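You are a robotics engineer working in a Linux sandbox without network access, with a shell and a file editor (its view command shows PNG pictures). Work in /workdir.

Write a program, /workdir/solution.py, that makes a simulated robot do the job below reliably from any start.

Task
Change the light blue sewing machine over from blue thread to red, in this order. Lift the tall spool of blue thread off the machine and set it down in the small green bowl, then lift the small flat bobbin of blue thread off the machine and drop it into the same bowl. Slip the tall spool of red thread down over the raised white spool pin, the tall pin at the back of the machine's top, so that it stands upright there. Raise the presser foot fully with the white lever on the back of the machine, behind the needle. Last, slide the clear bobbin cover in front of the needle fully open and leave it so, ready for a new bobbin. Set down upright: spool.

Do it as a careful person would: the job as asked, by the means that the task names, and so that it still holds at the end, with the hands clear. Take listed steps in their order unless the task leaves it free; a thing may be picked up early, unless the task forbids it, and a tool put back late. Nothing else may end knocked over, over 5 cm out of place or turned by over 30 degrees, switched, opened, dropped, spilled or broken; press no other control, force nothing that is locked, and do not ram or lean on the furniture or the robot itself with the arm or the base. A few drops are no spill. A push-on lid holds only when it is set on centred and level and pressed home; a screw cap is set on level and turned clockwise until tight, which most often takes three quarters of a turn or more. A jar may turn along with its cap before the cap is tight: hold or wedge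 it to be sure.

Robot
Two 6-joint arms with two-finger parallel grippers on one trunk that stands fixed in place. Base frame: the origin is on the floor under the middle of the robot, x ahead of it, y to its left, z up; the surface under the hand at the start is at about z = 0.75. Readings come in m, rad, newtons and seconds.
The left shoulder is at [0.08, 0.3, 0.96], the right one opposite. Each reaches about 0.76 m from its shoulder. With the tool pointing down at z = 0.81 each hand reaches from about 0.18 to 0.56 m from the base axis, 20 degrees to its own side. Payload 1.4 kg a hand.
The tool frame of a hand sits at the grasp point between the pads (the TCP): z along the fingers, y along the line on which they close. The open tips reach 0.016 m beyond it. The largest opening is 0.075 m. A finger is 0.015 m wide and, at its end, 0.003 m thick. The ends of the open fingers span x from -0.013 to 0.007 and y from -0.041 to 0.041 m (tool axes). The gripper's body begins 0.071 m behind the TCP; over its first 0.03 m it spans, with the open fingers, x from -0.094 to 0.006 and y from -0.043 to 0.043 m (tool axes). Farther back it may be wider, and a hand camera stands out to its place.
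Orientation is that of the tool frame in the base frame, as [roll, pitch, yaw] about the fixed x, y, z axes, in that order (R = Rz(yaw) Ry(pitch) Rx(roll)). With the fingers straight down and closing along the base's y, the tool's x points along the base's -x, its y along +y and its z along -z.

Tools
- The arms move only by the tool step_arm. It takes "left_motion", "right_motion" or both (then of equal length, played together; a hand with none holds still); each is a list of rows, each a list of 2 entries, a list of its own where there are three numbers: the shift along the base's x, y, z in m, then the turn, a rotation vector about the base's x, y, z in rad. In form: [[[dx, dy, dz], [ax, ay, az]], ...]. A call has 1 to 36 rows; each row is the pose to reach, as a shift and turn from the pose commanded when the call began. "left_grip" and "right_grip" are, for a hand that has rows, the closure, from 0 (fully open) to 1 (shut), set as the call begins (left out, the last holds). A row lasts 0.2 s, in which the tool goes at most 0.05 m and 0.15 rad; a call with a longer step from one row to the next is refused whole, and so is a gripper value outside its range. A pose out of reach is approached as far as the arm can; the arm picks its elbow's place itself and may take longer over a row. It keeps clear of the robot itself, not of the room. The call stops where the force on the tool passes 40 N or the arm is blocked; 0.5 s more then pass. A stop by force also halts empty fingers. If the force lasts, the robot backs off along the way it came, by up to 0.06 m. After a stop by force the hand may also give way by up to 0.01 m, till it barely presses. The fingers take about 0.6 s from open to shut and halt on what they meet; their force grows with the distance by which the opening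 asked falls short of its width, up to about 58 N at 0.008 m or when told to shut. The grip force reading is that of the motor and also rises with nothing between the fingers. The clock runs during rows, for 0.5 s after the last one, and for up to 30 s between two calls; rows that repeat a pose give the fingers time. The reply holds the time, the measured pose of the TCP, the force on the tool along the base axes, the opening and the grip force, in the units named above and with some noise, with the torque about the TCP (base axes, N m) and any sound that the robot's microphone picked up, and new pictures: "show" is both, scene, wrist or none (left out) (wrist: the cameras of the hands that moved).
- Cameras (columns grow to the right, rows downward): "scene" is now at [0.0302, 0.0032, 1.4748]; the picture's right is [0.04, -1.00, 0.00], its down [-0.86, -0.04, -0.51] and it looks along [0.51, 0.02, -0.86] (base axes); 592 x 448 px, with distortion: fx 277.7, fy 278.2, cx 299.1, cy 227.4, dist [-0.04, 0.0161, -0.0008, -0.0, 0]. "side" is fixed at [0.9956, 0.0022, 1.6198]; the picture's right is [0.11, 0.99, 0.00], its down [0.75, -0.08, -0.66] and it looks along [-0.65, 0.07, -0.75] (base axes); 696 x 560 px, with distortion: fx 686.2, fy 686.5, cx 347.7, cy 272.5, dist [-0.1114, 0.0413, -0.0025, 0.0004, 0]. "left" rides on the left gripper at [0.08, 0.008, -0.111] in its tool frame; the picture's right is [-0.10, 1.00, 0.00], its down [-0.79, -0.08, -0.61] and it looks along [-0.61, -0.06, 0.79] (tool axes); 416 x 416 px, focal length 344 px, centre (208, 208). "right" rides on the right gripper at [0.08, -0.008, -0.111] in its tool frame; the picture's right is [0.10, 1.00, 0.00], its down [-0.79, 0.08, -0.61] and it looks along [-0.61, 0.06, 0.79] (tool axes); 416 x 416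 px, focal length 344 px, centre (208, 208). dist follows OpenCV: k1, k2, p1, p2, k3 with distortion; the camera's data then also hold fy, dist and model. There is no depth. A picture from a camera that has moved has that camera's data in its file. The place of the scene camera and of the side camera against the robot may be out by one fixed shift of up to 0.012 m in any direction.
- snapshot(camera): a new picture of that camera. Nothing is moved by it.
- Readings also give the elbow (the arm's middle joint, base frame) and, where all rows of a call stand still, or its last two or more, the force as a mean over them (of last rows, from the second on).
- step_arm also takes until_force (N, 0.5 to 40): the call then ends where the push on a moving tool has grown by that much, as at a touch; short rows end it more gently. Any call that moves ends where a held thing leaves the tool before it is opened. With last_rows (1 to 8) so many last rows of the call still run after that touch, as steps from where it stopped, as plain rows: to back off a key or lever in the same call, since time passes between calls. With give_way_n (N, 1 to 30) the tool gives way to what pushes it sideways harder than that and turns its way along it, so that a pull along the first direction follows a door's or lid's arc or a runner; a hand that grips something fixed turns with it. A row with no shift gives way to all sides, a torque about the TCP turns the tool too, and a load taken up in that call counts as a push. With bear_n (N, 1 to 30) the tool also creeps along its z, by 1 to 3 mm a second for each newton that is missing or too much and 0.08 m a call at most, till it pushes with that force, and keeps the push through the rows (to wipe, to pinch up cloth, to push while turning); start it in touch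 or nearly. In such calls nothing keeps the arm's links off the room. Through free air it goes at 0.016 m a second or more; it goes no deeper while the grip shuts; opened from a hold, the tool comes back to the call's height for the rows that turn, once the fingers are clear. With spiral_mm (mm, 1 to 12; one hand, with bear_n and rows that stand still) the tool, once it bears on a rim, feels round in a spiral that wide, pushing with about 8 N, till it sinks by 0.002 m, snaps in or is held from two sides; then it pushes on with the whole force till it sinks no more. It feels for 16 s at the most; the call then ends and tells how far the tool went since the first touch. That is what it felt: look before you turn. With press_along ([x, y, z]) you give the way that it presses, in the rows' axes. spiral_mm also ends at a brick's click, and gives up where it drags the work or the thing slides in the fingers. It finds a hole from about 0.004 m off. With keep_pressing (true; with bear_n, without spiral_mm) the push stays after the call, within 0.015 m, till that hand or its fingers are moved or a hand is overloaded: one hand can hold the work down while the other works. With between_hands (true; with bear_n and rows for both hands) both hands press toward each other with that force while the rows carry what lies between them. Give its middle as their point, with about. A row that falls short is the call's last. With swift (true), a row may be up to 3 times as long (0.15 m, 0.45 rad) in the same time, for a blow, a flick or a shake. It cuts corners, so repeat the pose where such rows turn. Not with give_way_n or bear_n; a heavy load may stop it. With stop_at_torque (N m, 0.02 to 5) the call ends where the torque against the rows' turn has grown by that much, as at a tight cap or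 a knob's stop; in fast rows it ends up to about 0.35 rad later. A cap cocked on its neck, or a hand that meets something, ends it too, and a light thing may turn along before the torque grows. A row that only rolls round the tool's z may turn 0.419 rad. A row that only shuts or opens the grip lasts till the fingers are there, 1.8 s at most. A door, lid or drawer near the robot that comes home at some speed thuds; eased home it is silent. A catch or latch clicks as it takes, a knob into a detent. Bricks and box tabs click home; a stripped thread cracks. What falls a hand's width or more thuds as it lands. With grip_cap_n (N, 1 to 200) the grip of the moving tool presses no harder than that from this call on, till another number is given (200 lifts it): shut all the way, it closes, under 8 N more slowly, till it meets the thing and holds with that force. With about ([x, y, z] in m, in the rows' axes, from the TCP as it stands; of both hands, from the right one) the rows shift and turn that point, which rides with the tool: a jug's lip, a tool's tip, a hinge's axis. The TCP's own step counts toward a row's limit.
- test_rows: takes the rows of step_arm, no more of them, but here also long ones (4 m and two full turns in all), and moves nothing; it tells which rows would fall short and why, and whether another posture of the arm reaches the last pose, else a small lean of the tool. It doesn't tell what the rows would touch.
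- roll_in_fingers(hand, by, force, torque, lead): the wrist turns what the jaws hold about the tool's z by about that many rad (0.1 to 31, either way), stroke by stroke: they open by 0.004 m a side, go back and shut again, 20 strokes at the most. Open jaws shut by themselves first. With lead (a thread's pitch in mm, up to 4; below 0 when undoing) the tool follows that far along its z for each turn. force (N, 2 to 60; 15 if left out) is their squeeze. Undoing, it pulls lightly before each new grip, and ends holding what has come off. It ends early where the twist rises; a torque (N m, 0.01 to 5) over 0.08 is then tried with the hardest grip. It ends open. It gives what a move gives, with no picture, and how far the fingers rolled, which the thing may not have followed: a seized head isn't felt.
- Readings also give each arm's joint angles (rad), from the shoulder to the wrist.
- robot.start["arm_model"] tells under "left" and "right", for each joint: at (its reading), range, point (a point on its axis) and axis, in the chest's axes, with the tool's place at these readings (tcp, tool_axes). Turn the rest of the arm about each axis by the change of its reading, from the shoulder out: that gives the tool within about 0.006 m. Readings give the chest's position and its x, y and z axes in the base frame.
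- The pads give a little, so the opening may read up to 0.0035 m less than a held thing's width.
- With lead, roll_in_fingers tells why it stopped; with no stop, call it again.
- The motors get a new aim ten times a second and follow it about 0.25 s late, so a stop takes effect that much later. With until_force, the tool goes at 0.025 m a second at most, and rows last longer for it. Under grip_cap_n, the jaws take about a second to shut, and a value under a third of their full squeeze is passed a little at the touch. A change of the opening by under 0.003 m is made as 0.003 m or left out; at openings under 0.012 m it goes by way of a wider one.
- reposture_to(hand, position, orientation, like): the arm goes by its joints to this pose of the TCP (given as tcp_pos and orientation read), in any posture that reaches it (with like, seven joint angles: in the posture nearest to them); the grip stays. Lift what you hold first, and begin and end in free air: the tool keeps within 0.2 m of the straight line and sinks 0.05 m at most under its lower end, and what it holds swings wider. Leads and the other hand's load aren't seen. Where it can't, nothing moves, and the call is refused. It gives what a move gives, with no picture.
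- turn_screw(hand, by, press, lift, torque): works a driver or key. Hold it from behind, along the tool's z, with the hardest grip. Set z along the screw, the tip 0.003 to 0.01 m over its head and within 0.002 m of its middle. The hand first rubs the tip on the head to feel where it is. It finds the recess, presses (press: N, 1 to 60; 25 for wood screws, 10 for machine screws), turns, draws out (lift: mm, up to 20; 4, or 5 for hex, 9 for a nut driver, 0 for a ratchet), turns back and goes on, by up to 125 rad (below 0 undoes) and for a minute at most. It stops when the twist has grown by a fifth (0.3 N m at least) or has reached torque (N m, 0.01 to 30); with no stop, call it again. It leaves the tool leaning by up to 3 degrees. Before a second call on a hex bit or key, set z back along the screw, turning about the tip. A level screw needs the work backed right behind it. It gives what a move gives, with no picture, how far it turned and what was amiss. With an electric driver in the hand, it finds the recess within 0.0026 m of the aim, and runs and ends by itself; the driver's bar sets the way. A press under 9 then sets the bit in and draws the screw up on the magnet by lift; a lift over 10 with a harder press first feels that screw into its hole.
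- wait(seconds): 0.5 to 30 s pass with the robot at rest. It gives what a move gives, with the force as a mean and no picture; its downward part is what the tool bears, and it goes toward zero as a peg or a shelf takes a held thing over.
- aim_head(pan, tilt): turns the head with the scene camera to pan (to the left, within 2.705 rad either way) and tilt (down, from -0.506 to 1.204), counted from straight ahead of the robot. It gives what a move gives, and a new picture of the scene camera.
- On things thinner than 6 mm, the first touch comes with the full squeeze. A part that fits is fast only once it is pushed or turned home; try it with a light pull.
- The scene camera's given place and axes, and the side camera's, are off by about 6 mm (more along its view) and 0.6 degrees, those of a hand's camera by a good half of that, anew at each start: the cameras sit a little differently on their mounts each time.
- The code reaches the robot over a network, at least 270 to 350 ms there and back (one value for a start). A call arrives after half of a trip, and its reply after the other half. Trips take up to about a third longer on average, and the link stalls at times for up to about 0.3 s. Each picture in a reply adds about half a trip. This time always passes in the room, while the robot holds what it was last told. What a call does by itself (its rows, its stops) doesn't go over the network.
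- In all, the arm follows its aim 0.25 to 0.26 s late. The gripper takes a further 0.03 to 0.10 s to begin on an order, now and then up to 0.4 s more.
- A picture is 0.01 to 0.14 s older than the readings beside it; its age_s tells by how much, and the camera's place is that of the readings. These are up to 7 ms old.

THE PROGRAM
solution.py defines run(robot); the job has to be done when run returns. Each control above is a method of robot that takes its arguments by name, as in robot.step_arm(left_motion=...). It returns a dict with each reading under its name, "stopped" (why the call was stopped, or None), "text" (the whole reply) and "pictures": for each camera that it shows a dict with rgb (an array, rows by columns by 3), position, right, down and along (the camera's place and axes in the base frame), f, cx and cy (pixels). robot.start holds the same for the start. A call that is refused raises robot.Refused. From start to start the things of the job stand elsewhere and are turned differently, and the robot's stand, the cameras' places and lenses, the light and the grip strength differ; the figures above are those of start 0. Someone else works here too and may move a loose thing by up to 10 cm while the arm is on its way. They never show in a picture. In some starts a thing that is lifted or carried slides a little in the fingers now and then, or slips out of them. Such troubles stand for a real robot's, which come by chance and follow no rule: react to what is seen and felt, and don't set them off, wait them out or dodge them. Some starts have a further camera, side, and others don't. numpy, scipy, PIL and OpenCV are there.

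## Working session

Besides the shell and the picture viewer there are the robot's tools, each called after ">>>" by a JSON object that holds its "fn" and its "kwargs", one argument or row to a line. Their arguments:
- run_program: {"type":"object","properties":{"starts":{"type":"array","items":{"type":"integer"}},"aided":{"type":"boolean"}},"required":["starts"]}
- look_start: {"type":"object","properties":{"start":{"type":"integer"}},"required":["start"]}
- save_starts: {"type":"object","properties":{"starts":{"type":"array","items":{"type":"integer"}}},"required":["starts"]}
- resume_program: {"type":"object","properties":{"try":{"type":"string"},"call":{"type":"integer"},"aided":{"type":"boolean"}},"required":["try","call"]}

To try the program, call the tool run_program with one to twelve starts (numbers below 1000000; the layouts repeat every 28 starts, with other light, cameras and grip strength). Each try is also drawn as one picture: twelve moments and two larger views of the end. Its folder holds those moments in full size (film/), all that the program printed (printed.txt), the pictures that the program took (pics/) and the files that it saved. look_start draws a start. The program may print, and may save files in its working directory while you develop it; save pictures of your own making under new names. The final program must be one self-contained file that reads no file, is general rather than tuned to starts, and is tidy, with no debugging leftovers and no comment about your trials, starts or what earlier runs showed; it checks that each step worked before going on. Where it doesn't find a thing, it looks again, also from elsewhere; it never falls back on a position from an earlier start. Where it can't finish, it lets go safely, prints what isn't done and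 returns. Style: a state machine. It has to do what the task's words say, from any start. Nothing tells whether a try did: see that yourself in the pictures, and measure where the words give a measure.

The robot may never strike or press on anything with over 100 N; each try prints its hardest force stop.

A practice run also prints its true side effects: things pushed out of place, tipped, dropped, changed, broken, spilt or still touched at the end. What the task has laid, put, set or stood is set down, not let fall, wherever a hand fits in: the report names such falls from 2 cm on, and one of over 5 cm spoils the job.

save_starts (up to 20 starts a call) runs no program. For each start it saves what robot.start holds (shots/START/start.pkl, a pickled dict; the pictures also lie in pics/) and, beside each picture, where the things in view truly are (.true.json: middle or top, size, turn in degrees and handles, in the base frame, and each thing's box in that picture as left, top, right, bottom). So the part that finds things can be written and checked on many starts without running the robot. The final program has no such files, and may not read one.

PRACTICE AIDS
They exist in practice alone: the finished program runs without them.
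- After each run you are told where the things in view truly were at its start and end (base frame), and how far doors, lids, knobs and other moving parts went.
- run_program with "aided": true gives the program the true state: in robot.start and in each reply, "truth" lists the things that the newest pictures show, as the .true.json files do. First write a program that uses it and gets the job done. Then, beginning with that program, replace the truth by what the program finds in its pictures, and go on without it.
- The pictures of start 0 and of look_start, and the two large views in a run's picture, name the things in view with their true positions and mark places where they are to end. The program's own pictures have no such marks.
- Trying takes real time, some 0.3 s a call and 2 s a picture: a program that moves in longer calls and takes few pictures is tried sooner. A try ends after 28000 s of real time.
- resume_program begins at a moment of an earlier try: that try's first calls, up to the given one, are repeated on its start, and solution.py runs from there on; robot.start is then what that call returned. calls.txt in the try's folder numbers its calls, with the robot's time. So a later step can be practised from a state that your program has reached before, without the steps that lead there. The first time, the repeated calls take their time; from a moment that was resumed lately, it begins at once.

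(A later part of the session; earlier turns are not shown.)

View /tmp/m.png

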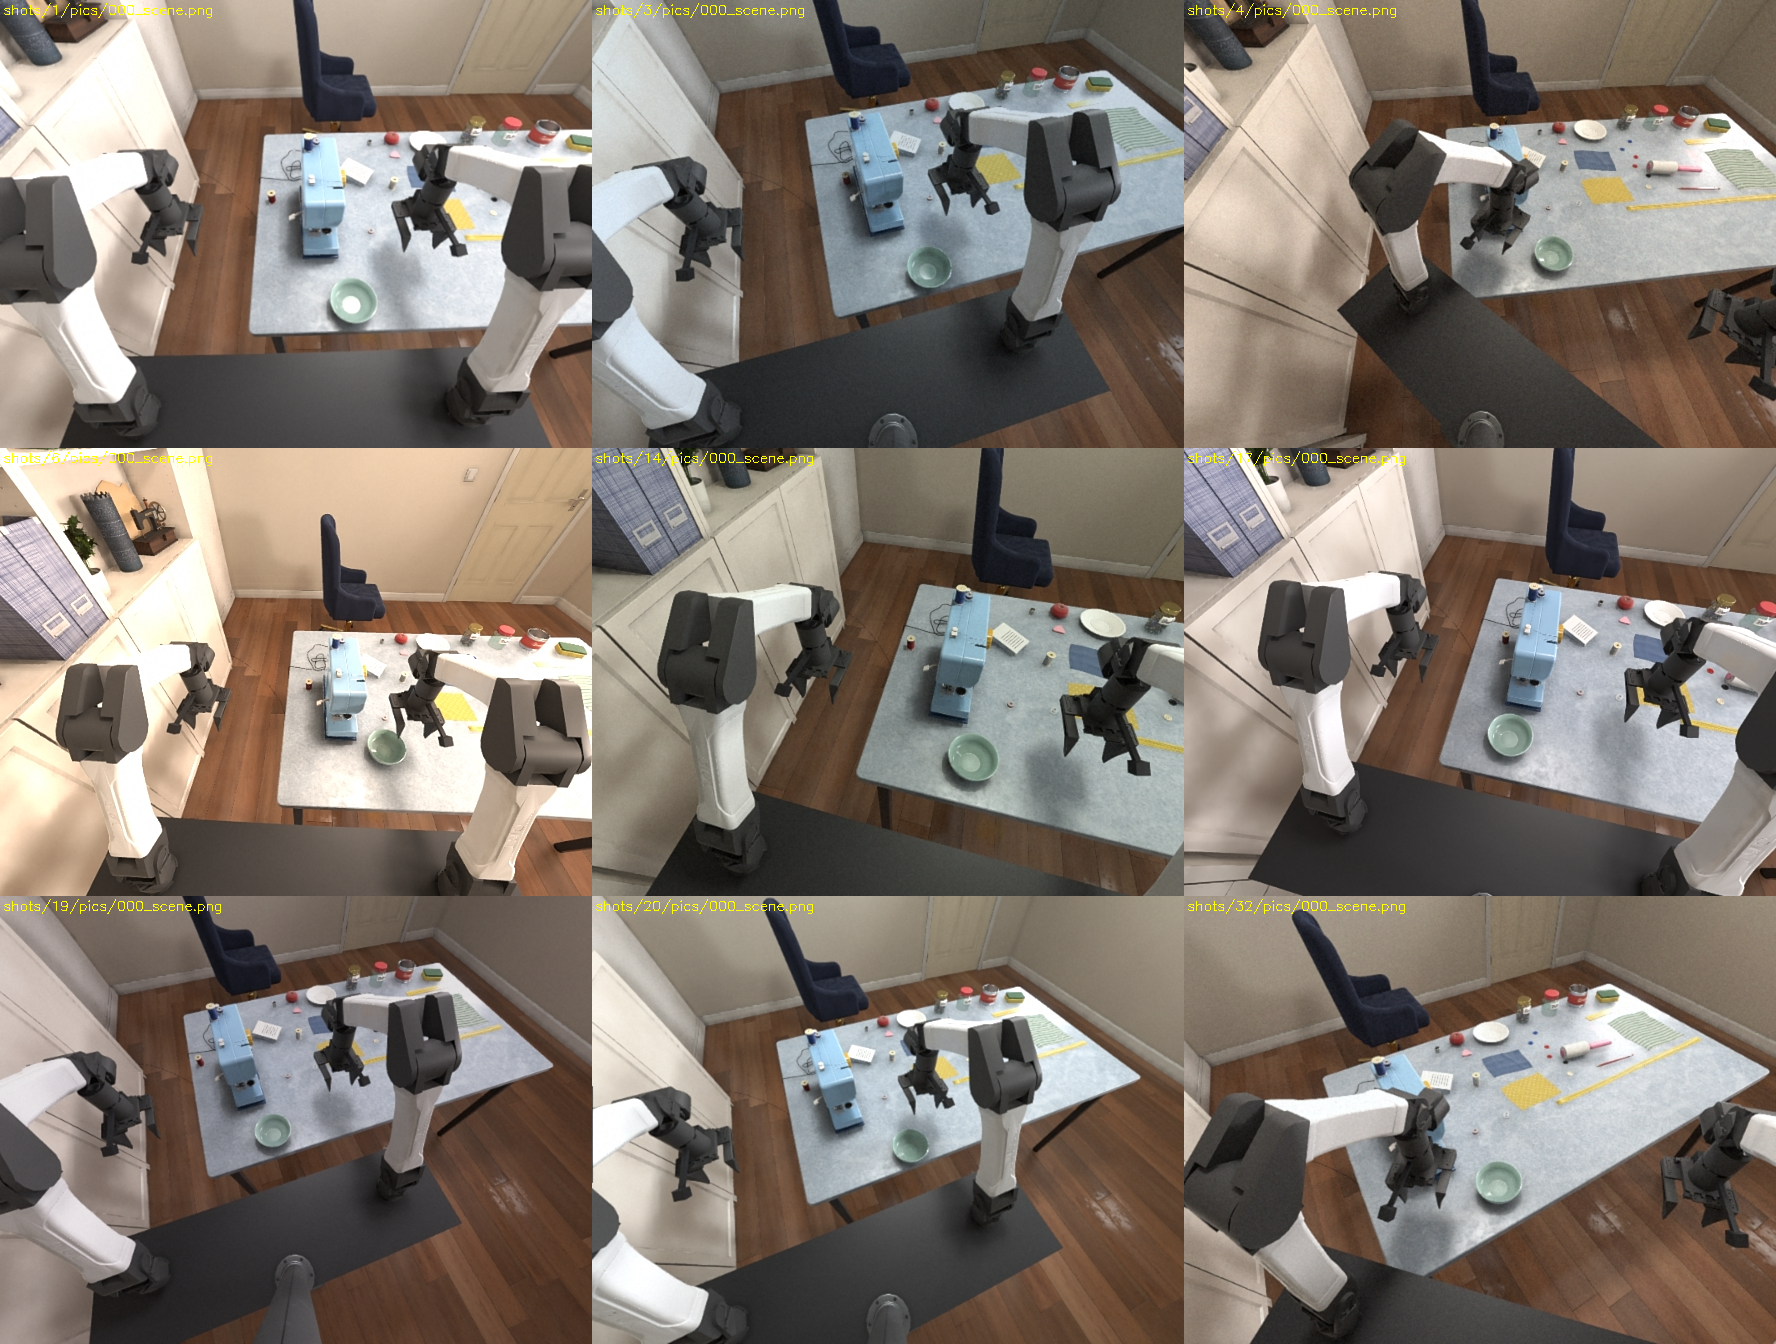

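View /tmp/m2.png

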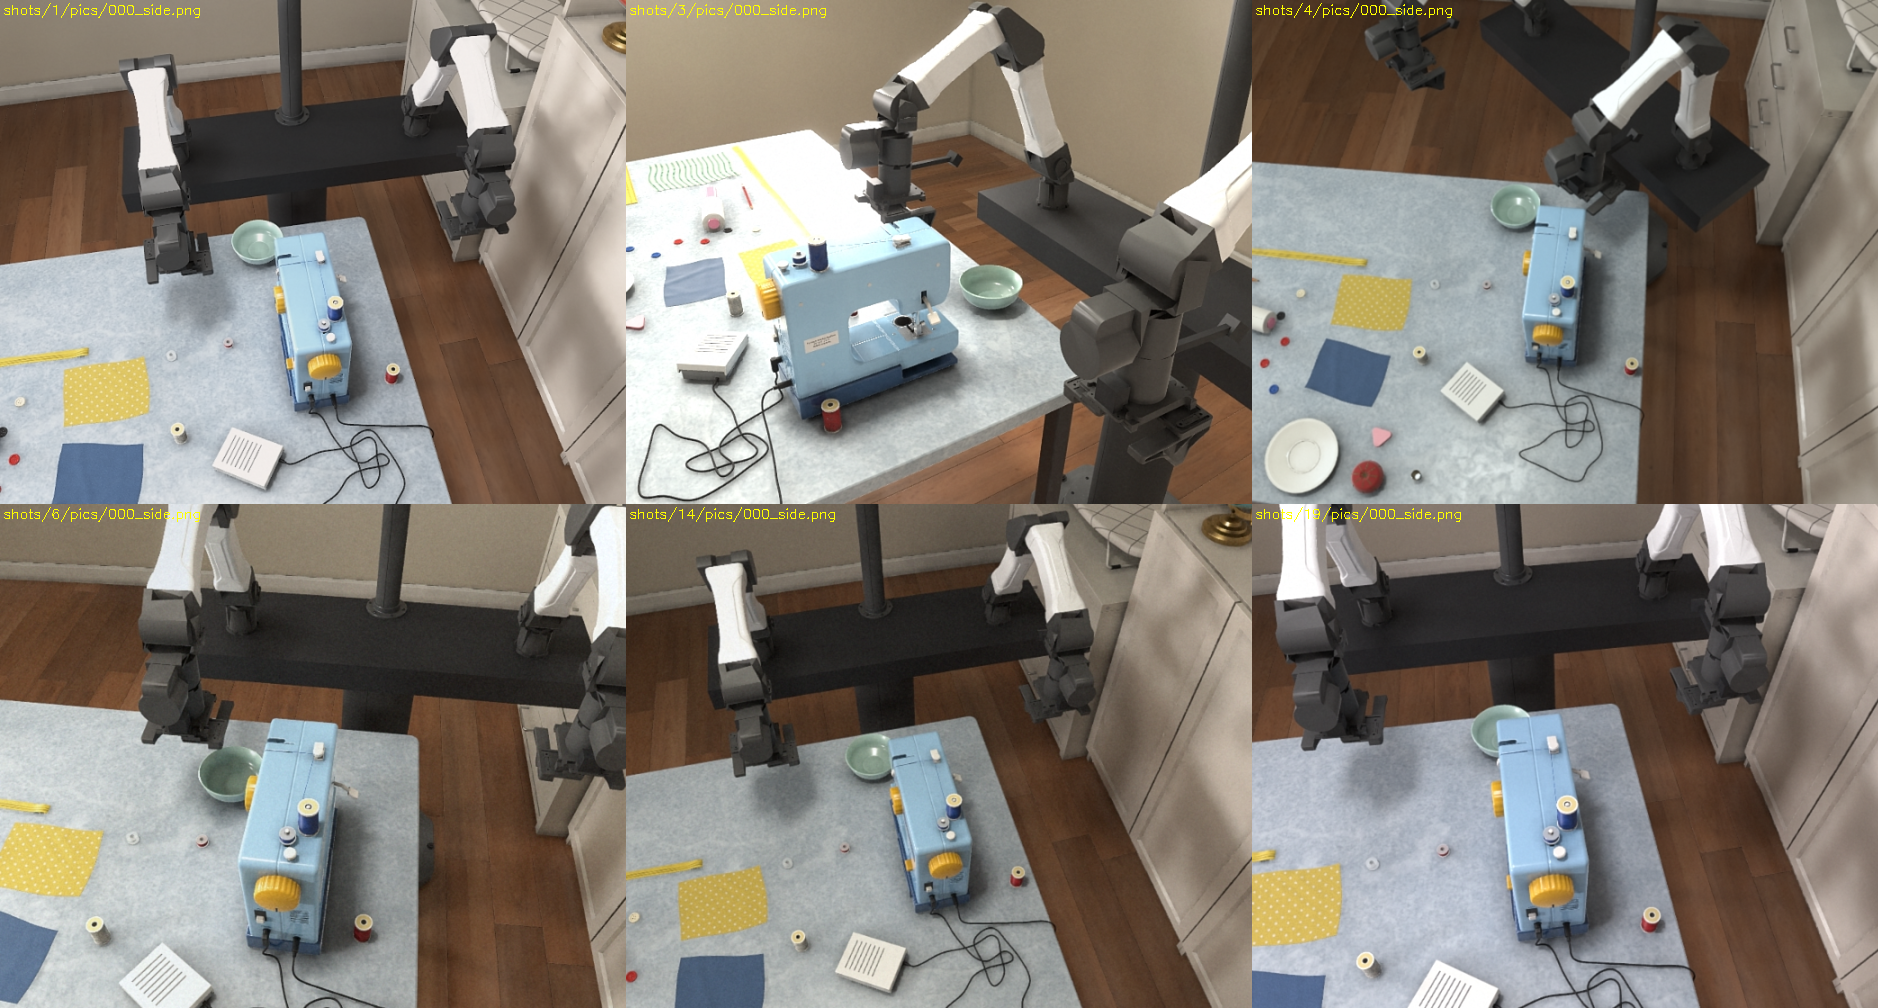

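```bash
cd /workdir; python3 - <<'E'
import json,glob,numpy as np,pickle
for s in range(40):
    st=pickle.load(open(f'shots/{s}/start.pkl','rb'))
    p=st['pictures']
    print(s,np.round(p['side']['position'],2),p['side']['rgb'].shape,p['scene']['rgb'].shape,round(p['scene']['f']),np.round(p['scene']['position'],3),p['left']['rgb'].shape,p['left']['f'],st['head pan, tilt'],np.round(st['left_tcp_pos'],2),np.round(st['right_tcp_pos'],2))
print({k:v for k,v in p['scene'].items() if k!='rgb'})
E
python3 - <<'E'
import cv2
im=cv2.imread('/workdir/shots/3/pics/000_side.png')[200:500,120:420]
cv2.imwrite('/tmp/m.png',cv2.resize(im,None,fx=4,fy=4,interpolation=cv2.INTER_CUBIC))
E
```

```text
0 [1.   0.   1.62] (560, 696, 3) (448, 592, 3) 278 [0.03  0.003 1.475] (416, 416, 3) 343.8 [0.042, 1.038] [0.4  0.3  0.89] [ 0.4  -0.3   0.88]
1 [ 1.2  -0.17  1.89] (560, 696, 3) (448, 592, 3) 274 [ 3.700e-02 -1.000e-03  1.482e+00] (416, 416, 3) 343.8 [-0.014, 0.946] [0.4  0.3  0.89] [ 0.4  -0.3   0.88]
2 [ 0.97 -0.09  1.63] (560, 696, 3) (448, 592, 3) 231 [ 0.031 -0.03   1.481] (416, 416, 3) 343.8 [-0.372, 0.956] [0.4  0.3  0.88] [ 0.4  -0.3   0.88]
3 [0.87 0.61 1.42] (560, 696, 3) (448, 592, 3) 276 [ 0.03  -0.019  1.476] (416, 416, 3) 343.8 [-0.244, 1.018] [0.4  0.3  0.89] [ 0.39 -0.3   0.88]
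4 [0.88 0.83 2.02] (560, 696, 3) (448, 592, 3) 251 [0.017 0.05  1.479] (416, 416, 3) 343.8 [0.672, 0.983] [0.3  0.24 0.88] [ 0.4  -0.3   0.88]
5 [0.93 0.16 1.61] (560, 696, 3) (448, 592, 3) 320 [ 0.024 -0.029  1.474] (416, 416, 3) 343.8 [-0.398, 1.045] [0.4  0.3  0.89] [ 0.4  -0.3   0.88]
6 [ 1.07 -0.03  1.58] (560, 696, 3) (448, 592, 3) 241 [0.046 0.004 1.494] (416, 416, 3) 343.8 [0.045, 0.813] [0.4  0.3  0.88] [ 0.4  -0.3   0.88]
7 [ 1.35 -0.15  1.77] (560, 696, 3) (448, 592, 3) 305 [ 0.041 -0.008  1.487] (416, 416, 3) 343.8 [-0.096, 0.887] [0.39 0.3  0.89] [ 0.39 -0.3   0.88]
8 [0.97 0.24 1.58] (560, 696, 3) (448, 592, 3) 276 [0.034 0.006 1.478] (416, 416, 3) 343.8 [0.075, 0.993] [0.4  0.3  0.89] [ 0.4  -0.3   0.88]
9 [ 0.94 -0.17  1.69] (560, 696, 3) (448, 592, 3) 240 [ 0.028 -0.035  1.48 ] (416, 416, 3) 343.8 [-0.445, 0.97] [0.4  0.3  0.88] [ 0.4  -0.3   0.88]
10 [0.76 0.64 1.47] (560, 696, 3) (448, 592, 3) 274 [ 0.029 -0.018  1.476] (416, 416, 3) 343.8 [-0.239, 1.025] [0.4  0.3  0.88] [ 0.4  -0.3   0.88]
11 [ 1.45 -0.04  1.74] (560, 696, 3) (448, 592, 3) 316 [ 0.031 -0.01   1.476] (416, 416, 3) 343.8 [-0.136, 1.023] [0.4  0.3  0.89] [ 0.4  -0.3   0.88]
12 [1.17 0.15 1.5 ] (560, 696, 3) (448, 592, 3) 289 [ 0.037 -0.014  1.484] (416, 416, 3) 343.8 [-0.168, 0.93] [0.4  0.3  0.89] [ 0.4  -0.3   0.88]
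13 [1.09 0.05 1.49] (560, 696, 3) (448, 592, 3) 258 [ 0.038 -0.037  1.492] (416, 416, 3) 343.8 [-0.415, 0.827] [0.4  0.3  0.88] [ 0.4  -0.3   0.88]
14 [ 1.26 -0.15  1.88] (560, 696, 3) (448, 592, 3) 307 [0.04  0.021 1.488] (416, 416, 3) 343.8 [0.244, 0.876] [0.4  0.3  0.88] [ 0.4  -0.3   0.88]
15 [1.24 0.59 1.58] (560, 696, 3) (448, 592, 3) 240 [ 0.037 -0.017  1.484] (416, 416, 3) 343.8 [-0.199, 0.923] [0.39 0.3  0.89] [ 0.4  -0.3   0.88]
16 [0.99 0.41 1.45] (560, 696, 3) (448, 592, 3) 240 [ 0.045 -0.016  1.494] (416, 416, 3) 343.8 [-0.175, 0.806] [0.4  0.3  0.89] [ 0.4  -0.3   0.88]
17 [0.9  0.39 1.53] (560, 696, 3) (448, 592, 3) 274 [0.035 0.018 1.482] (416, 416, 3) 343.8 [0.218, 0.946] [0.4  0.3  0.89] [ 0.4  -0.3   0.88]
18 [ 1.1  -0.11  1.51] (560, 696, 3) (448, 592, 3) 255 [ 0.028 -0.005  1.473] (416, 416, 3) 343.8 [-0.072, 1.058] [0.4  0.3  0.88] [ 0.4  -0.3   0.88]
19 [ 1.07 -0.03  1.61] (560, 696, 3) (448, 592, 3) 228 [ 0.022 -0.023  1.471] (416, 416, 3) 343.8 [-0.33, 1.087] [0.4  0.3  0.89] [ 0.4  -0.3   0.88]
20 [ 1.05 -0.16  1.68] (560, 696, 3) (448, 592, 3) 234 [ 0.028 -0.03   1.479] (416, 416, 3) 343.8 [-0.382, 0.988] [0.4  0.3  0.89] [ 0.4  -0.3   0.88]
21 [0.73 0.64 1.4 ] (560, 696, 3) (448, 592, 3) 288 [ 0.035 -0.01   1.48 ] (416, 416, 3) 343.8 [-0.117, 0.97] [0.4  0.3  0.88] [ 0.4  -0.3   0.88]
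22 [0.96 0.44 1.41] (560, 696, 3) (448, 592, 3) 302 [0.03  0.021 1.477] (416, 416, 3) 343.8 [0.274, 1.005] [0.4  0.3  0.89] [ 0.39 -0.3   0.88]
23 [1.17 0.69 1.64] (560, 696, 3) (448, 592, 3) 293 [ 0.029 -0.025  1.477] (416, 416, 3) 343.8 [-0.319, 1.009] [0.4  0.3  0.89] [ 0.4  -0.3   0.88]
24 [0.77 0.56 1.43] (560, 696, 3) (448, 592, 3) 261 [ 4.300e-02 -1.000e-03  1.489e+00] (416, 416, 3) 343.8 [-0.01, 0.869] [0.4  0.3  0.89] [ 0.4  -0.3   0.88]
25 [ 1.3  -0.16  1.87] (560, 696, 3) (448, 592, 3) 261 [ 0.024 -0.039  1.479] (416, 416, 3) 343.8 [-0.508, 0.988] [0.4  0.3  0.89] [ 0.4  -0.3   0.88]
26 [1.36 0.47 1.56] (560, 696, 3) (448, 592, 3) 249 [ 0.034 -0.006  1.479] (416, 416, 3) 343.8 [-0.082, 0.99] [0.4  0.3  0.89] [ 0.4  -0.3   0.88]
27 [1.28 0.62 1.58] (560, 696, 3) (448, 592, 3) 287 [0.04  0.014 1.487] (416, 416, 3) 343.8 [0.168, 0.894] [0.4  0.3  0.89] [ 0.4  -0.3   0.88]
28 [0.97 0.35 1.54] (560, 696, 3) (448, 592, 3) 229 [0.032 0.012 1.478] (416, 416, 3) 343.8 [0.157, 1.004] [0.4  0.3  0.89] [ 0.4  -0.3   0.88]
29 [0.99 0.47 1.41] (560, 696, 3) (448, 592, 3) 240 [0.039 0.012 1.486] (416, 416, 3) 343.8 [0.143, 0.906] [0.4  0.3  0.89] [ 0.4  -0.3   0.88]
30 [ 1.19 -0.21  1.88] (560, 696, 3) (448, 592, 3) 230 [ 0.025 -0.011  1.471] (416, 416, 3) 343.8 [-0.15, 1.091] [0.4  0.3  0.88] [ 0.4  -0.3   0.88]
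31 [ 1.11 -0.17  1.52] (560, 696, 3) (448, 592, 3) 286 [ 0.034 -0.022  1.481] (416, 416, 3) 343.8 [-0.264, 0.956] [0.4  0.3  0.89] [ 0.39 -0.3   0.88]
32 [0.78 0.68 1.71] (560, 696, 3) (448, 592, 3) 311 [0.04  0.023 1.49 ] (416, 416, 3) 343.8 [0.26, 0.859] [0.3  0.24 0.88] [ 0.4  -0.3   0.88]
33 [ 1.1  -0.26  1.91] (560, 696, 3) (448, 592, 3) 312 [ 0.037 -0.021  1.485] (416, 416, 3) 343.8 [-0.244, 0.911] [0.4  0.3  0.89] [ 0.4  -0.3   0.88]
34 [0.94 0.14 1.68] (560, 696, 3) (448, 592, 3) 277 [ 0.035 -0.04   1.491] (416, 416, 3) 343.8 [-0.456, 0.846] [0.4  0.3  0.89] [ 0.4  -0.3   0.88]
35 [ 1.29 -0.1   1.84] (560, 696, 3) (448, 592, 3) 281 [ 0.035 -0.02   1.483] (416, 416, 3) 343.8 [-0.243, 0.939] [0.4  0.3  0.89] [ 0.39 -0.3   0.89]
36 [0.99 0.41 1.45] (560, 696, 3) (448, 592, 3) 282 [ 0.032 -0.026  1.481] (416, 416, 3) 343.8 [-0.326, 0.956] [0.4  0.3  0.88] [ 0.4  -0.3   0.88]
37 [ 0.96 -0.13  1.68] (560, 696, 3) (448, 592, 3) 282 [0.03  0.003 1.475] (416, 416, 3) 343.8 [0.035, 1.035] [0.4  0.3  0.88] [ 0.4  -0.3   0.88]
38 [ 1.23 -0.1   1.93] (560, 696, 3) (448, 592, 3) 247 [ 0.039 -0.013  1.486] (416, 416, 3) 343.8 [-0.148, 0.904] [0.4  0.3  0.89] [ 0.4  -0.3   0.88]
39 [1.02 0.44 1.51] (560, 696, 3) (448, 592, 3) 253 [ 0.035 -0.04   1.491] (416, 416, 3) 343.8 [-0.463, 0.848] [0.4  0.3  0.88] [ 0.4  -0.3   0.88]
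{'position': array([ 0.0347, -0.0402,  1.4906]), 'right': array([-0.4458, -0.8951,  0.    ]), 'down': array([-0.6713,  0.3343, -0.6615]), 'along': array([ 0.5921, -0.2949, -0.7499]), 'f': 252.7, 'cx': 299.1, 'cy': 227.4, 'fy': 253.1, 'dist': array([-0.04  ,  0.0161, -0.0008, -0.    ,  0.    ]), 'model': 'radial', 'age_s': 0.12}
```

View /tmp/m.png

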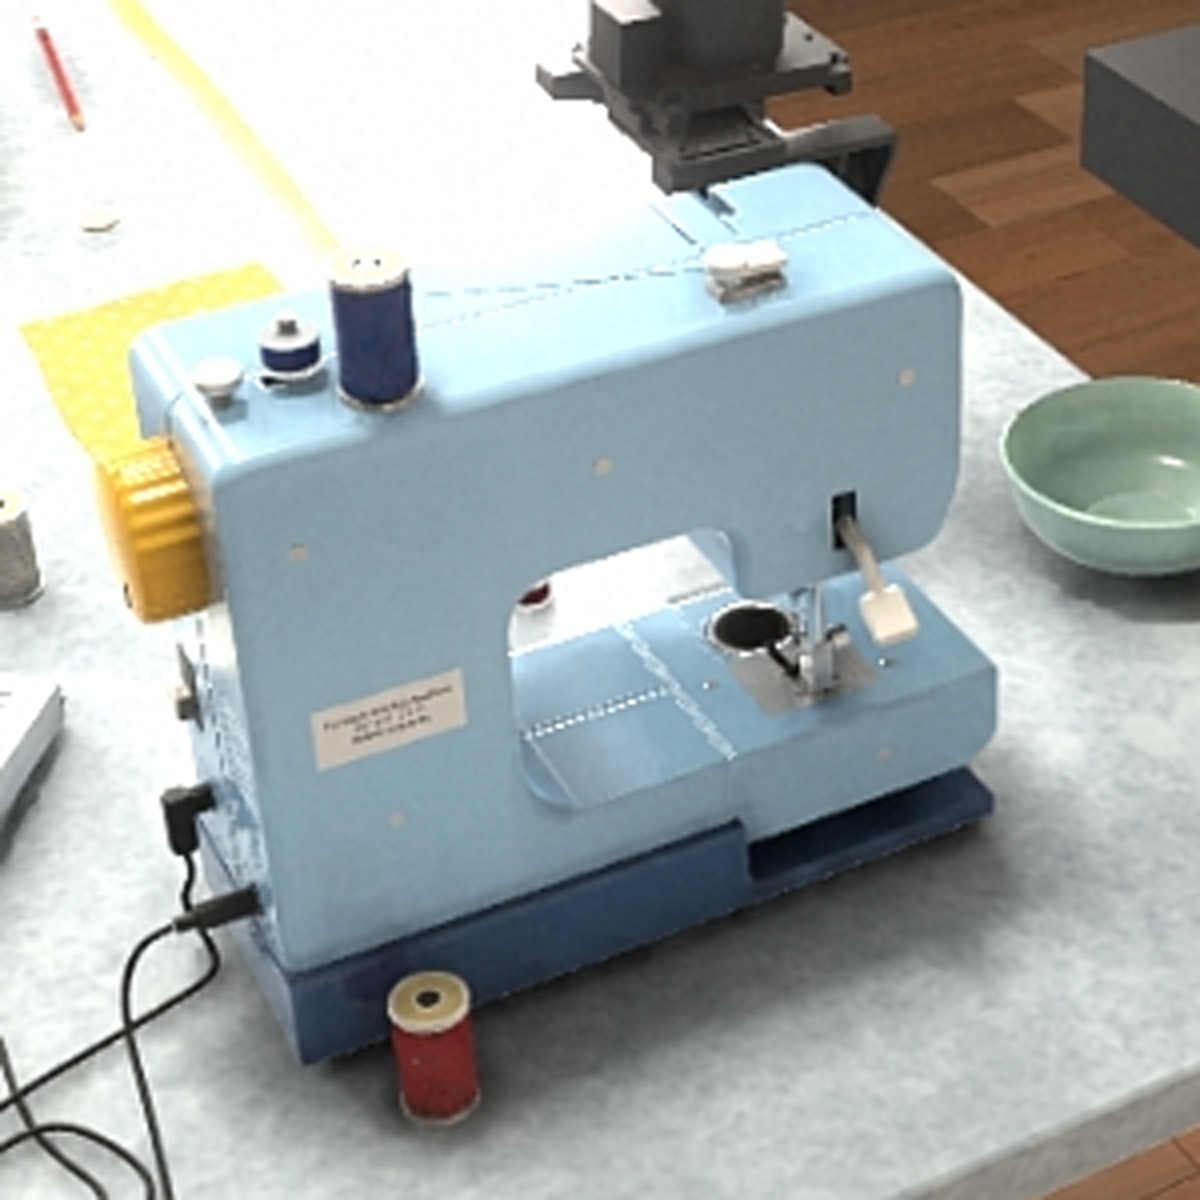

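```bash
cd /workdir; cat > dev/kin.py <<'E'
import numpy as np
from scipy.spatial.transform import Rotation as Rot
def rotm(v):
    v=np.asarray(v,float); a=np.linalg.norm(v)
    if a<1e-12: return np.eye(3)
    k=v/a; K=np.array([[0,-k[2],k[1]],[k[2],0,-k[0]],[-k[1],k[0],0]])
    return np.eye(3)+np.sin(a)*K+(1-np.cos(a))*K@K
def rotv(R): return Rot.from_matrix(R).as_rotvec()
def tool_rot(az,pitch,roll=0.0):
    """az: heading of fingers, pitch: down from level (deg)"""
    a,p,r=np.radians([az,pitch,roll])
    z=np.array([np.cos(a)*np.cos(p),np.sin(a)*np.cos(p),-np.sin(p)])
    y=np.array([-np.sin(a),np.cos(a),0]); x=np.cross(y,z)
    return np.c_[x,y,z]@rotm([0,0,r])
class Kin:
    J=[0,1,3,4,5,6]
    def __init__(s,m,chest):
        s.at=np.array(m['at'])[s.J]; s.rng=np.array(m['range'])[s.J]
        s.pt=np.array(m['point'])[s.J]+chest; s.ax=np.array(m['axis'],float)[s.J]
        s.ax/=np.linalg.norm(s.ax,axis=1)[:,None]
        s.p0=np.array(m['tcp'])+chest
        u,_,vt=np.linalg.svd(np.array(m['tool_axes']).T); s.R0=u@vt
    def fk(s,q,full=False):
        R=np.eye(3);t=np.zeros(3);P=[];A=[]
        for i in range(6):
            P.append(R@s.pt[i]+t);A.append(R@s.ax[i])
            r=rotm(s.ax[i]*(q[i]-s.at[i])); t=t+R@(s.pt[i]-r@s.pt[i]); R=R@r
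        p=R@s.p0+t; Rt=R@s.R0
        if not full: return p,Rt
        P=np.array(P);A=np.array(A)
        return p,Rt,P,A,np.r_[np.cross(A,p-P).T,A.T]
    def ik(s,p,R,q=None,it=60):
        q=s.at.copy() if q is None else np.array(q,float)
        for _ in range(it):
            pp,RR,P,A,J=s.fk(q,True)
            e=np.r_[p-pp,0.2*rotv(R@RR.T)]; J=J*np.r_[1,1,1,.2,.2,.2][:,None]
            n=np.linalg.norm(e)
            if n<1e-5: break
            d=np.linalg.solve(J.T@J+(1e-5+0.05*n*n)*np.eye(6),J.T@e)
            q=np.clip(q+d*min(1,0.4/np.abs(d).max()),s.rng[:,0],s.rng[:,1])
        return q,n
E
cat > /tmp/a.py <<'E'
import sys;sys.path.insert(0,'/workdir/dev')
from kin import *
import pickle
st=pickle.load(open('/workdir/shots/0/start.pkl','rb'))
K={h:Kin(st['arm_model'][h],np.array(st['chest position'])) for h in('left','right')}
for h in K:
    k=K[h];p,R,P,A,J=k.fk(np.array([0,0,0,0,np.pi/2,0]),True);print(h,p,R.round(3),P.round(4),A.round(3),sep='\n')
def tab(h,p,azs):
    print(h,p)
    for az in azs:
        o=[]
        for pi in range(0,70,5):
            q,n=K[h].ik(np.array(p),tool_rot(az,pi))
            o.append('%4.2f'%q[2] if n<1e-3 else ' -  ')
        print('%4d'%az,*o)
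print('pitch',*['%4d'%p for p in range(0,70,5)])
tab('left',[.70,-.033,1.015],range(-60,1,10))
tab('left',[.70,-.033,1.075],range(-60,1,10))
tab('left',[.72,-.056,.997],range(-60,1,10))
tab('right',[.72,-.006,.997],range(0,61,10))
tab('left',[.762,.137,.78],range(-40,11,10))
tab('left',[.741,.046,.78],range(-50,1,10))
tab('left',[.674,-.029,.78],range(-70,1,10))
E
python3 /tmp/a.py
```

```text
left
[0.06401335 0.29999361 1.70929267]
[[ 1.  0.  0.]
 [-0.  1. -0.]
 [-0.  0.  1.]]
[[ 0.06    0.3     0.919 ]
 [ 0.08    0.3     0.9599]
 [ 0.08    0.3     1.2239]
 [ 0.02    0.3     1.469 ]
 [-0.0194  0.3001  1.543 ]
 [ 0.0201  0.3     1.5783]]
[[ 0.  0. -1.]
 [ 0.  1.  0.]
 [ 0.  1.  0.]
 [ 0.  1. -0.]
 [-1.  0.  0.]
 [-0.  0. -1.]]
right
[ 0.06400978 -0.30002987  1.70920958]
[[ 1. -0. -0.]
 [ 0.  1.  0.]
 [ 0. -0.  1.]]
[[ 0.06   -0.3     0.919 ]
 [ 0.08   -0.3     0.9599]
 [ 0.08   -0.2999  1.2239]
 [ 0.02   -0.3     1.4689]
 [-0.0195 -0.3     1.5429]
 [ 0.02   -0.3     1.5782]]
[[ 0.  0.  1.]
 [-0.  1.  0.]
 [-0.  1. -0.]
 [-0.  1.  0.]
 [ 1.  0.  0.]
 [-0.  0.  1.]]
pitch    0    5   10   15   20   25   30   35   40   45   50   55   60   65
left [0.7, -0.033, 1.015]
 -60 0.68 0.48  -    -    -    -    -    -    -    -    -    -    -    -  
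 -50 0.91 0.79 0.60  -    -    -    -    -    -    -    -    -    -    -  
 -40 1.03 0.93 0.78 0.52  -    -    -    -    -    -    -    -    -    -  
 -30 1.08 0.98 0.84 0.63  -    -    -    -    -    -    -    -    -    -  
 -20 1.06 0.96 0.82 0.59  -    -    -    -    -    -    -    -    -    -  
 -10 0.98 0.88 0.71 0.35  -    -    -    -    -    -    -    -    -    -  
   0 0.82 0.68 0.37  -    -    -    -    -    -    -    -    -    -    -  
left [0.7, -0.033, 1.075]
 -60  -    -    -    -    -    -    -    -    -    -    -    -    -    -  
 -50 0.69 0.41  -    -    -    -    -    -    -    -    -    -    -    -  
 -40 0.85 0.68  -    -    -    -    -    -    -    -    -    -    -    -  
 -30 0.91 0.75 0.46  -    -    -    -    -    -    -    -    -    -    -  
 -20 0.89 0.73 0.40  -    -    -    -    -    -    -    -    -    -    -  
 -10 0.79 0.59  -    -    -    -    -    -    -    -    -    -    -    -  
   0 0.54  -    -    -    -    -    -    -    -    -    -    -    -    -  
left [0.72, -0.056, 0.997]
 -60  -    -    -    -    -    -    -    -    -    -    -    -    -    -  
 -50 0.53  -    -    -    -    -    -    -    -    -    -    -    -    -  
 -40 0.73 0.58  -    -    -    -    -    -    -    -    -    -    -    -  
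 -30 0.80 0.66 0.34  -    -    -    -    -    -    -    -    -    -    -  
 -20 0.77 0.62  -    -    -    -    -    -    -    -    -    -    -    -  
 -10 0.62 0.38  -    -    -    -    -    -    -    -    -    -    -    -  
   0  -    -    -    -    -    -    -    -    -    -    -    -    -    -  
right [0.72, -0.006, 0.997]
   0 0.91 0.81 0.63  -    -    -    -    -    -    -    -    -    -    -  
  10 1.04 0.95 0.82 0.60  -    -    -    -    -    -    -    -    -    -  
  20 1.10 1.01 0.89 0.70  -    -    -    -    -    -    -    -    -    -  
  30 1.09 1.00 0.88 0.69  -    -    -    -    -    -    -    -    -    -  
  40 1.02 0.93 0.79 0.56  -    -    -    -    -    -    -    -    -    -  
  50 0.88 0.77 0.57  -    -    -    -    -    -    -    -    -    -    -  
  60 0.59 0.24  -    -    -    -    -    -    -    -    -    -    -    -  
left [0.762, 0.137, 0.78]
 -40 0.71 0.74 0.71 0.64 0.47  -    -    -    -    -    -    -    -    -  
 -30 0.89 0.91 0.89 0.83 0.73 0.54  -    -    -    -    -    -    -    -  
 -20 0.98 0.99 0.97 0.92 0.82 0.67 0.27  -    -    -    -    -    -    -  
 -10 0.99 1.00 0.98 0.93 0.84 0.69 0.37  -    -    -    -    -    -    -  
   0 0.94 0.95 0.93 0.87 0.78 0.61  -    -    -    -    -    -    -    -  
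  10 0.80 0.82 0.80 0.73 0.60 0.29  -    -    -    -    -    -    -    -  
left [0.741, 0.046, 0.78]
 -50 0.49 0.54 0.50 0.28  -    -    -    -    -    -    -    -    -    -  
 -40 0.78 0.79 0.77 0.70 0.56  -    -    -    -    -    -    -    -    -  
 -30 0.90 0.91 0.88 0.82 0.72 0.51  -    -    -    -    -    -    -    -  
 -20 0.93 0.94 0.92 0.86 0.76 0.57  -    -    -    -    -    -    -    -  
 -10 0.89 0.90 0.88 0.82 0.71 0.50  -    -    -    -    -    -    -    -  
   0 0.76 0.78 0.76 0.68 0.53  -    -    -    -    -    -    -    -    -  
left [0.674, -0.029, 0.78]
 -70 0.60 0.66 0.64 0.55 0.24  -    -    -    -    -    -    -    -    -  
 -60 0.91 0.94 0.92 0.88 0.79 0.64 0.27  -    -    -    -    -    -    -  
 -50 1.08 1.09 1.08 1.04 0.97 0.86 0.69 0.24  -    -    -    -    -    -  
 -40 1.17 1.18 1.17 1.13 1.06 0.97 0.82 0.59  -    -    -    -    -    -  
 -30 1.21 1.22 1.20 1.16 1.10 1.00 0.87 0.66  -    -    -    -    -    -  
 -20 1.19 1.20 1.19 1.15 1.08 0.99 0.85 0.63  -    -    -    -    -    -  
 -10 1.12 1.13 1.12 1.08 1.01 0.91 0.75 0.47  -    -    -    -    -    -  
   0 0.98 1.00 0.99 0.95 0.87 0.74 0.52  -    -    -    -    -    -    -  
```

```bash
cd /workdir; cat > dev/explib.py <<'E'
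import pickle,time
LOG=[]
class Arm:
    def __init__(s,robot,h):
        s.r=robot;s.h=h;st=robot.start
        s.k=Kin(st['arm_model'][h],np.array(st['chest position']));s.take(st)
    def take(s,o):
        s.o=o;h=s.h
        s.p=np.array(o[h+'_tcp_pos']);s.R=Rot.from_euler('xyz',o[h+'_orientation']).as_matrix()
        s.q=np.array(o[h+'_joint angles'])[Kin.J];s.F=np.array(o[h+'_contact_force']);s.gap=o[h+'_finger_gap']
    def rows(s,rows,grip=None,tag='',**kw):
        a={s.h+'_motion':[[list(map(float,d)),list(map(float,r))] for d,r in rows]}
        if grip is not None:a[s.h+'_grip']=grip
        o=s.r.step_arm(**a,**kw);s.take(o)
        LOG.append(dict(tag=tag,h=s.h,rows=a,kw=kw,o=o))
        return o
    def line(s,p,R,step=0.03,astep=0.1,hold=0,**kw):
        d=np.array(p)-s.p;v=rotv(R@s.R.T)
        n=max(1,int(np.ceil(max(np.linalg.norm(d)/step,np.linalg.norm(v)/astep))))
        o=s.rows([(d*min(i,n)/n,v*min(i,n)/n) for i in range(1,n+1+hold)],**kw)
        print(s.h,kw.get('tag',''),'err mm',((s.p-p)*1000).round(1),'deg',np.degrees(rotv(s.R@R.T)).round(1),'F',s.F,o['stopped'],'t',o['time'],'q',s.q)
        return o
    def go(s,p,az,pi,roll=0,**kw):
        return s.line(np.array(p),tool_rot(az,pi,roll),**kw)
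def snap(robot,cam,tag=''):
    o=robot.snapshot(camera=cam);LOG.append(dict(tag=tag,h=cam,o=o));return o
def save():
    pickle.dump(LOG,open('log.pkl','wb'))
E
cat > dev/e1.py <<'E'
def run(robot):
    LOG.append(dict(tag='start',h='',o=robot.start))
    L=Arm(robot,'left');R=Arm(robot,'right')
    try:
        o=L.go((0.42,0.30,1.03),-20,70,show='wrist');print(o['text']);print(o.keys())
        L.go((0.45,0.28,1.05),-40,65,show='wrist')
        L.go((0.50,0.25,1.05),-45,50,show='wrist')
        L.go((0.52,0.20,1.07),-40,35,show='wrist')
        L.go((0.55,0.17,1.03),-40,30,show='wrist')
        L.go((0.55,0.17,1.02),-40,10,show='both')
        snap(robot,'side')
        R.go((0.42,-0.2,1.0),30,60,show='wrist')
        R.go((0.45,-0.12,1.03),50,50,show='wrist')
        R.go((0.50,-0.03,1.06),55,40,show='wrist')
        R.go((0.44,-0.10,0.95),70,45,show='wrist')
        R.go((0.41,-0.05,0.88),70,55,show='wrist')
        R.go((0.44,-0.03,0.86),80,45,show='wrist')
        R.go((0.44,-0.10,0.95),70,45,show='wrist')
        L.go((0.48,0.27,1.02),-45,30,show='wrist')
        L.go((0.42,0.25,0.90),-70,35,show='wrist')
        L.go((0.40,0.23,0.90),-60,55,show='wrist')
        L.go((0.50,0.28,0.86),-30,55,show='wrist')
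        L.go((0.56,0.26,0.81),-20,42,show='wrist')
        snap(robot,'side')
        o=robot.aim_head(pan=0.3,tilt=0.9);LOG.append(dict(tag='head',h='scene',o=o))
    finally: save()
E
cat dev/kin.py dev/explib.py dev/e1.py > solution.py
```

```text
(no output)
```

>>> {"fn": "run_program", "kwargs": {
  "starts": [0],
  "aided": true
}}

```text
start 0: the program ran to its end; ended at 36 s after 21 calls; force stops 0; side effects: none; picture: runs/003_start0/film.png
truly, at the start (base frame, m): thread spool middle [0.6, 0.117, 1.008], turned 0.0 degrees; small bowl middle [0.316, -0.1, 0.773], turned 160.0 degrees; wound bobbin middle [0.62, 0.094, 0.996], turned 0.0 degrees; thread spool middle [0.625, 0.23, 0.772], turned -126.0 degrees; spool pin seat top [0.6, 0.117, 0.986], turned 0.0 degrees; presser foot lever middle [0.451, 0.159, 0.885], turned to -0.0 degrees (shut 0.0, open 55.0); bobbin cover middle [0.453, 0.059, 0.816], slid to 0.0 (shut 0.0, open 0.034); empty bobbin middle [0.495, -0.2, 0.756], turned 0.0 degrees; presser foot middle [0.45, 0.112, 0.843], slid to -0.0 (shut 0.0, open 0.008); dotted cotton patch middle [0.552, -0.336, 0.751], its own corners [[0.489, -0.424, 0.751], [0.617, -0.418, 0.751], [0.612, -0.251, 0.751], [0.485, -0.258, 0.752]], 100% lying open; sewing machine middle [0.523, 0.087, 0.875], turned 0.0 degrees; tension dial middle [0.467, 0.046, 0.954], turned to 80.0 degrees (shut 0.0, open 160.0); wound bobbin middle [0.485, -0.08, 0.756], turned 0.0 degrees; button middle [0.55, -0.51, 0.752], turned 160.0 degrees; spool pin middle [0.6, 0.117, 1.01], slid to 0.032 (shut 0.0, open 0.032); stitch dial middle [0.524, 0.03, 0.947], turned to 40.0 degrees (shut 0.0, open 280.0)
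truly, at the end (base frame, m): thread spool middle [0.6, 0.117, 1.008], turned 0.0 degrees; small bowl middle [0.316, -0.1, 0.773], turned 160.0 degrees; wound bobbin middle [0.62, 0.094, 0.996], turned 0.0 degrees; thread spool middle [0.625, 0.23, 0.772], turned -126.0 degrees; spool pin seat top [0.6, 0.117, 0.986], turned 0.0 degrees; presser foot lever middle [0.451, 0.159, 0.885], turned to -0.0 degrees (shut 0.0, open 55.0); bobbin cover middle [0.453, 0.059, 0.816], slid to 0.0 (shut 0.0, open 0.034); tension dial middle [0.467, 0.046, 0.954], turned to 80.0 degrees (shut 0.0, open 160.0); stitch dial middle [0.524, 0.03, 0.947], turned to 40.0 degrees (shut 0.0, open 280.0); sewing machine middle [0.523, 0.087, 0.875], turned 0.0 degrees; presser foot middle [0.45, 0.112, 0.843], slid to -0.0 (shut 0.0, open 0.008); power plug middle [0.67, 0.107, 0.802], turned 90.0 degrees; wound bobbin middle [0.485, -0.08, 0.756], turned 0.0 degrees; accessory drawer middle [0.565, 0.065, 0.767], slid to 0.0 (shut 0.0, open 0.06); needle bar middle [0.452, 0.099, 0.873], slid to 0.0003 (shut 0.0, open 0.022); empty bobbin middle [0.495, -0.2, 0.756], turned 0.0 degrees
truly, parts that move: presser foot lever turns from 0 (shut) to 55 (open) degrees: -0 at the start, -0 to -0 on the way, -0 at the end; bobbin cover slides from 0 (shut) to 34 (open) mm: 0 at the start, 0 to 0 on the way, 0 at the end; presser foot slides from 0 (shut) to 8 (open) mm: -0 at the start, -0 to -0 on the way, -0 at the end; tension dial turns from 0 (shut) to 160 (open) degrees: 80 at the start, 80 to 80 on the way, 80 at the end; spool pin slides from 0 (shut) to 32 (open) mm: 32 at the start, 32 to 32 on the way, 32 at the end; stitch dial turns from 0 (shut) to 280 (open) degrees: 40 at the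 start, 40 to 40 on the way, 40 at the end; winder spindle turns from 0 (shut) to 360 (open) degrees: -0 at the start, -0 to -0 on the way, -0 at the end; handwheel turns from 0 (shut) to 360 (open) degrees: -0 at the start, -0 to -0 on the way, -0 at the end
t', 'left_finger_gap', 'left_grasp_force', 'left_joint angles', 'left_elbow', 'right_tcp_pos', 'right_orientation', 'right_contact_force', 'right_moment', 'right_finger_gap', 'right_grasp_force', 'right_joint angles', 'right_elbow', "left joints allow a turn about the tool's z of", 'chest position', 'chest axes', 'head pan, tilt', 'truth', 'pictures'])
left  err mm [0.  1.5 6.3] deg [-0.2 -1.1  0.3] F [-1.4  0.6 -1.9] None t 3.6 q [-0.005  0.302  1.176  1.3    1.292 -0.649]
left  err mm [-1.6 -1.5  3. ] deg [ 0.2  0.3 -0.1] F [-4.3  0.2 -2.6] None t 5.2 q [ 0.     0.333  1.223  1.058  1.1   -0.66 ]
left  err mm [ 2.4  1.8 -7.1] deg [ 0.1  0.4 -0.3] F [6.2 0.7 2.9] None t 6.8 q [ 0.07   0.204  1.506  0.585  1.065 -0.4  ]
left  err mm [-1.7 -1.8 10.6] deg [-0.5 -1.4 -0.1] F [1.8 0.6 3.1] None t 8.2 q [ 0.133  0.236  1.646  0.26   1.084 -0.304]
left  err mm [ 2.8 -3.1 -6.2] deg [0.6 1.2 0. ] F [ 4.9 -0.6  1.1] None t 9.9 q [ 0.089  0.22   2.046 -0.457  0.976 -0.129]
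right  err mm [-1.1 -0.1 -5.3] deg [-0.3  0.6 -0.8] F [ 1.1 -0.4 -1.4] None t 13.1 q [ 0.241  0.089  1.707  0.85   1.44  -0.236]
right  err mm [-0.3 -3.3  3.2] deg [0.1 0.  0.2] F [-3.8 -2.2 -3.6] None t 15.1 q [ 0.339  0.19   1.503  0.824  1.236 -0.428]
right  err mm [-0.6 -1.3  2.1] deg [-0.2 -0.4  0.3] F [-8.7 -3.9 -3.6] None t 17.2 q [ 0.457  0.41   1.196  0.728  1.194 -0.347]
right  err mm [ 1.8  5.4 -2.1] deg [0.1 0.5 0.2] F [5.7 0.9 2.3] None t 19.2 q [ 0.337  0.265  1.766  0.553  0.988 -0.712]
right  err mm [ 1.7 -1.9  5. ] deg [ 0.8 -1.1  0.1] F [-0.1 -1.4  2.5] None t 20.8 q [ 0.525  0.351  1.861  0.415  1.19  -0.6  ]
right  err mm [-6.1 -0.7 -3. ] deg [-0.8  1.  -0.2] F [-5.4 -2.3  0.3] None t 22.3 q [ 0.476  0.504  1.803  0.309  0.979 -0.747]
right  err mm [ 1.9  3.5 -9.9] deg [-0.1  0.2  0.7] F [ 0.8  0.4 -2.3] None t 24.1 q [ 0.333  0.274  1.785  0.534  0.984 -0.731]
left  err mm [-0.9  0.6 -7.5] deg [-0.7  0.4 -0.2] F [-2.4 -1.  -3.1] None t 26.1 q [-0.175  0.066  1.894  0.403  0.773 -0.613]
left  err mm [2.3 4.  9.1] deg [ 0.2 -1.6  0.4] F [-0.4  0.   1.3] None t 28.1 q [-0.178  0.216  2.032  0.618  0.632 -1.267]
left  err mm [-2.2 -2.1 -4.2] deg [-0.8  1.   0. ] F [3.2 0.3 0.8] None t 29.8 q [ 0.059  0.122  2.077  0.586  1.058 -0.887]
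left  err mm [-3.9 -0.7  3.2] deg [ 0.2  0.2 -0.5] F [-3.6 -0.8  1.2] None t 32.1 q [-0.023  0.401  1.88   0.326  1.267 -0.471]
left  err mm [2.8 1.3 4. ] deg [ 0.  -0.3  0.2] F [0.4 0.7 2.6] None t 33.7 q [ 0.017  0.611  1.927 -0.213  1.33  -0.225]
```

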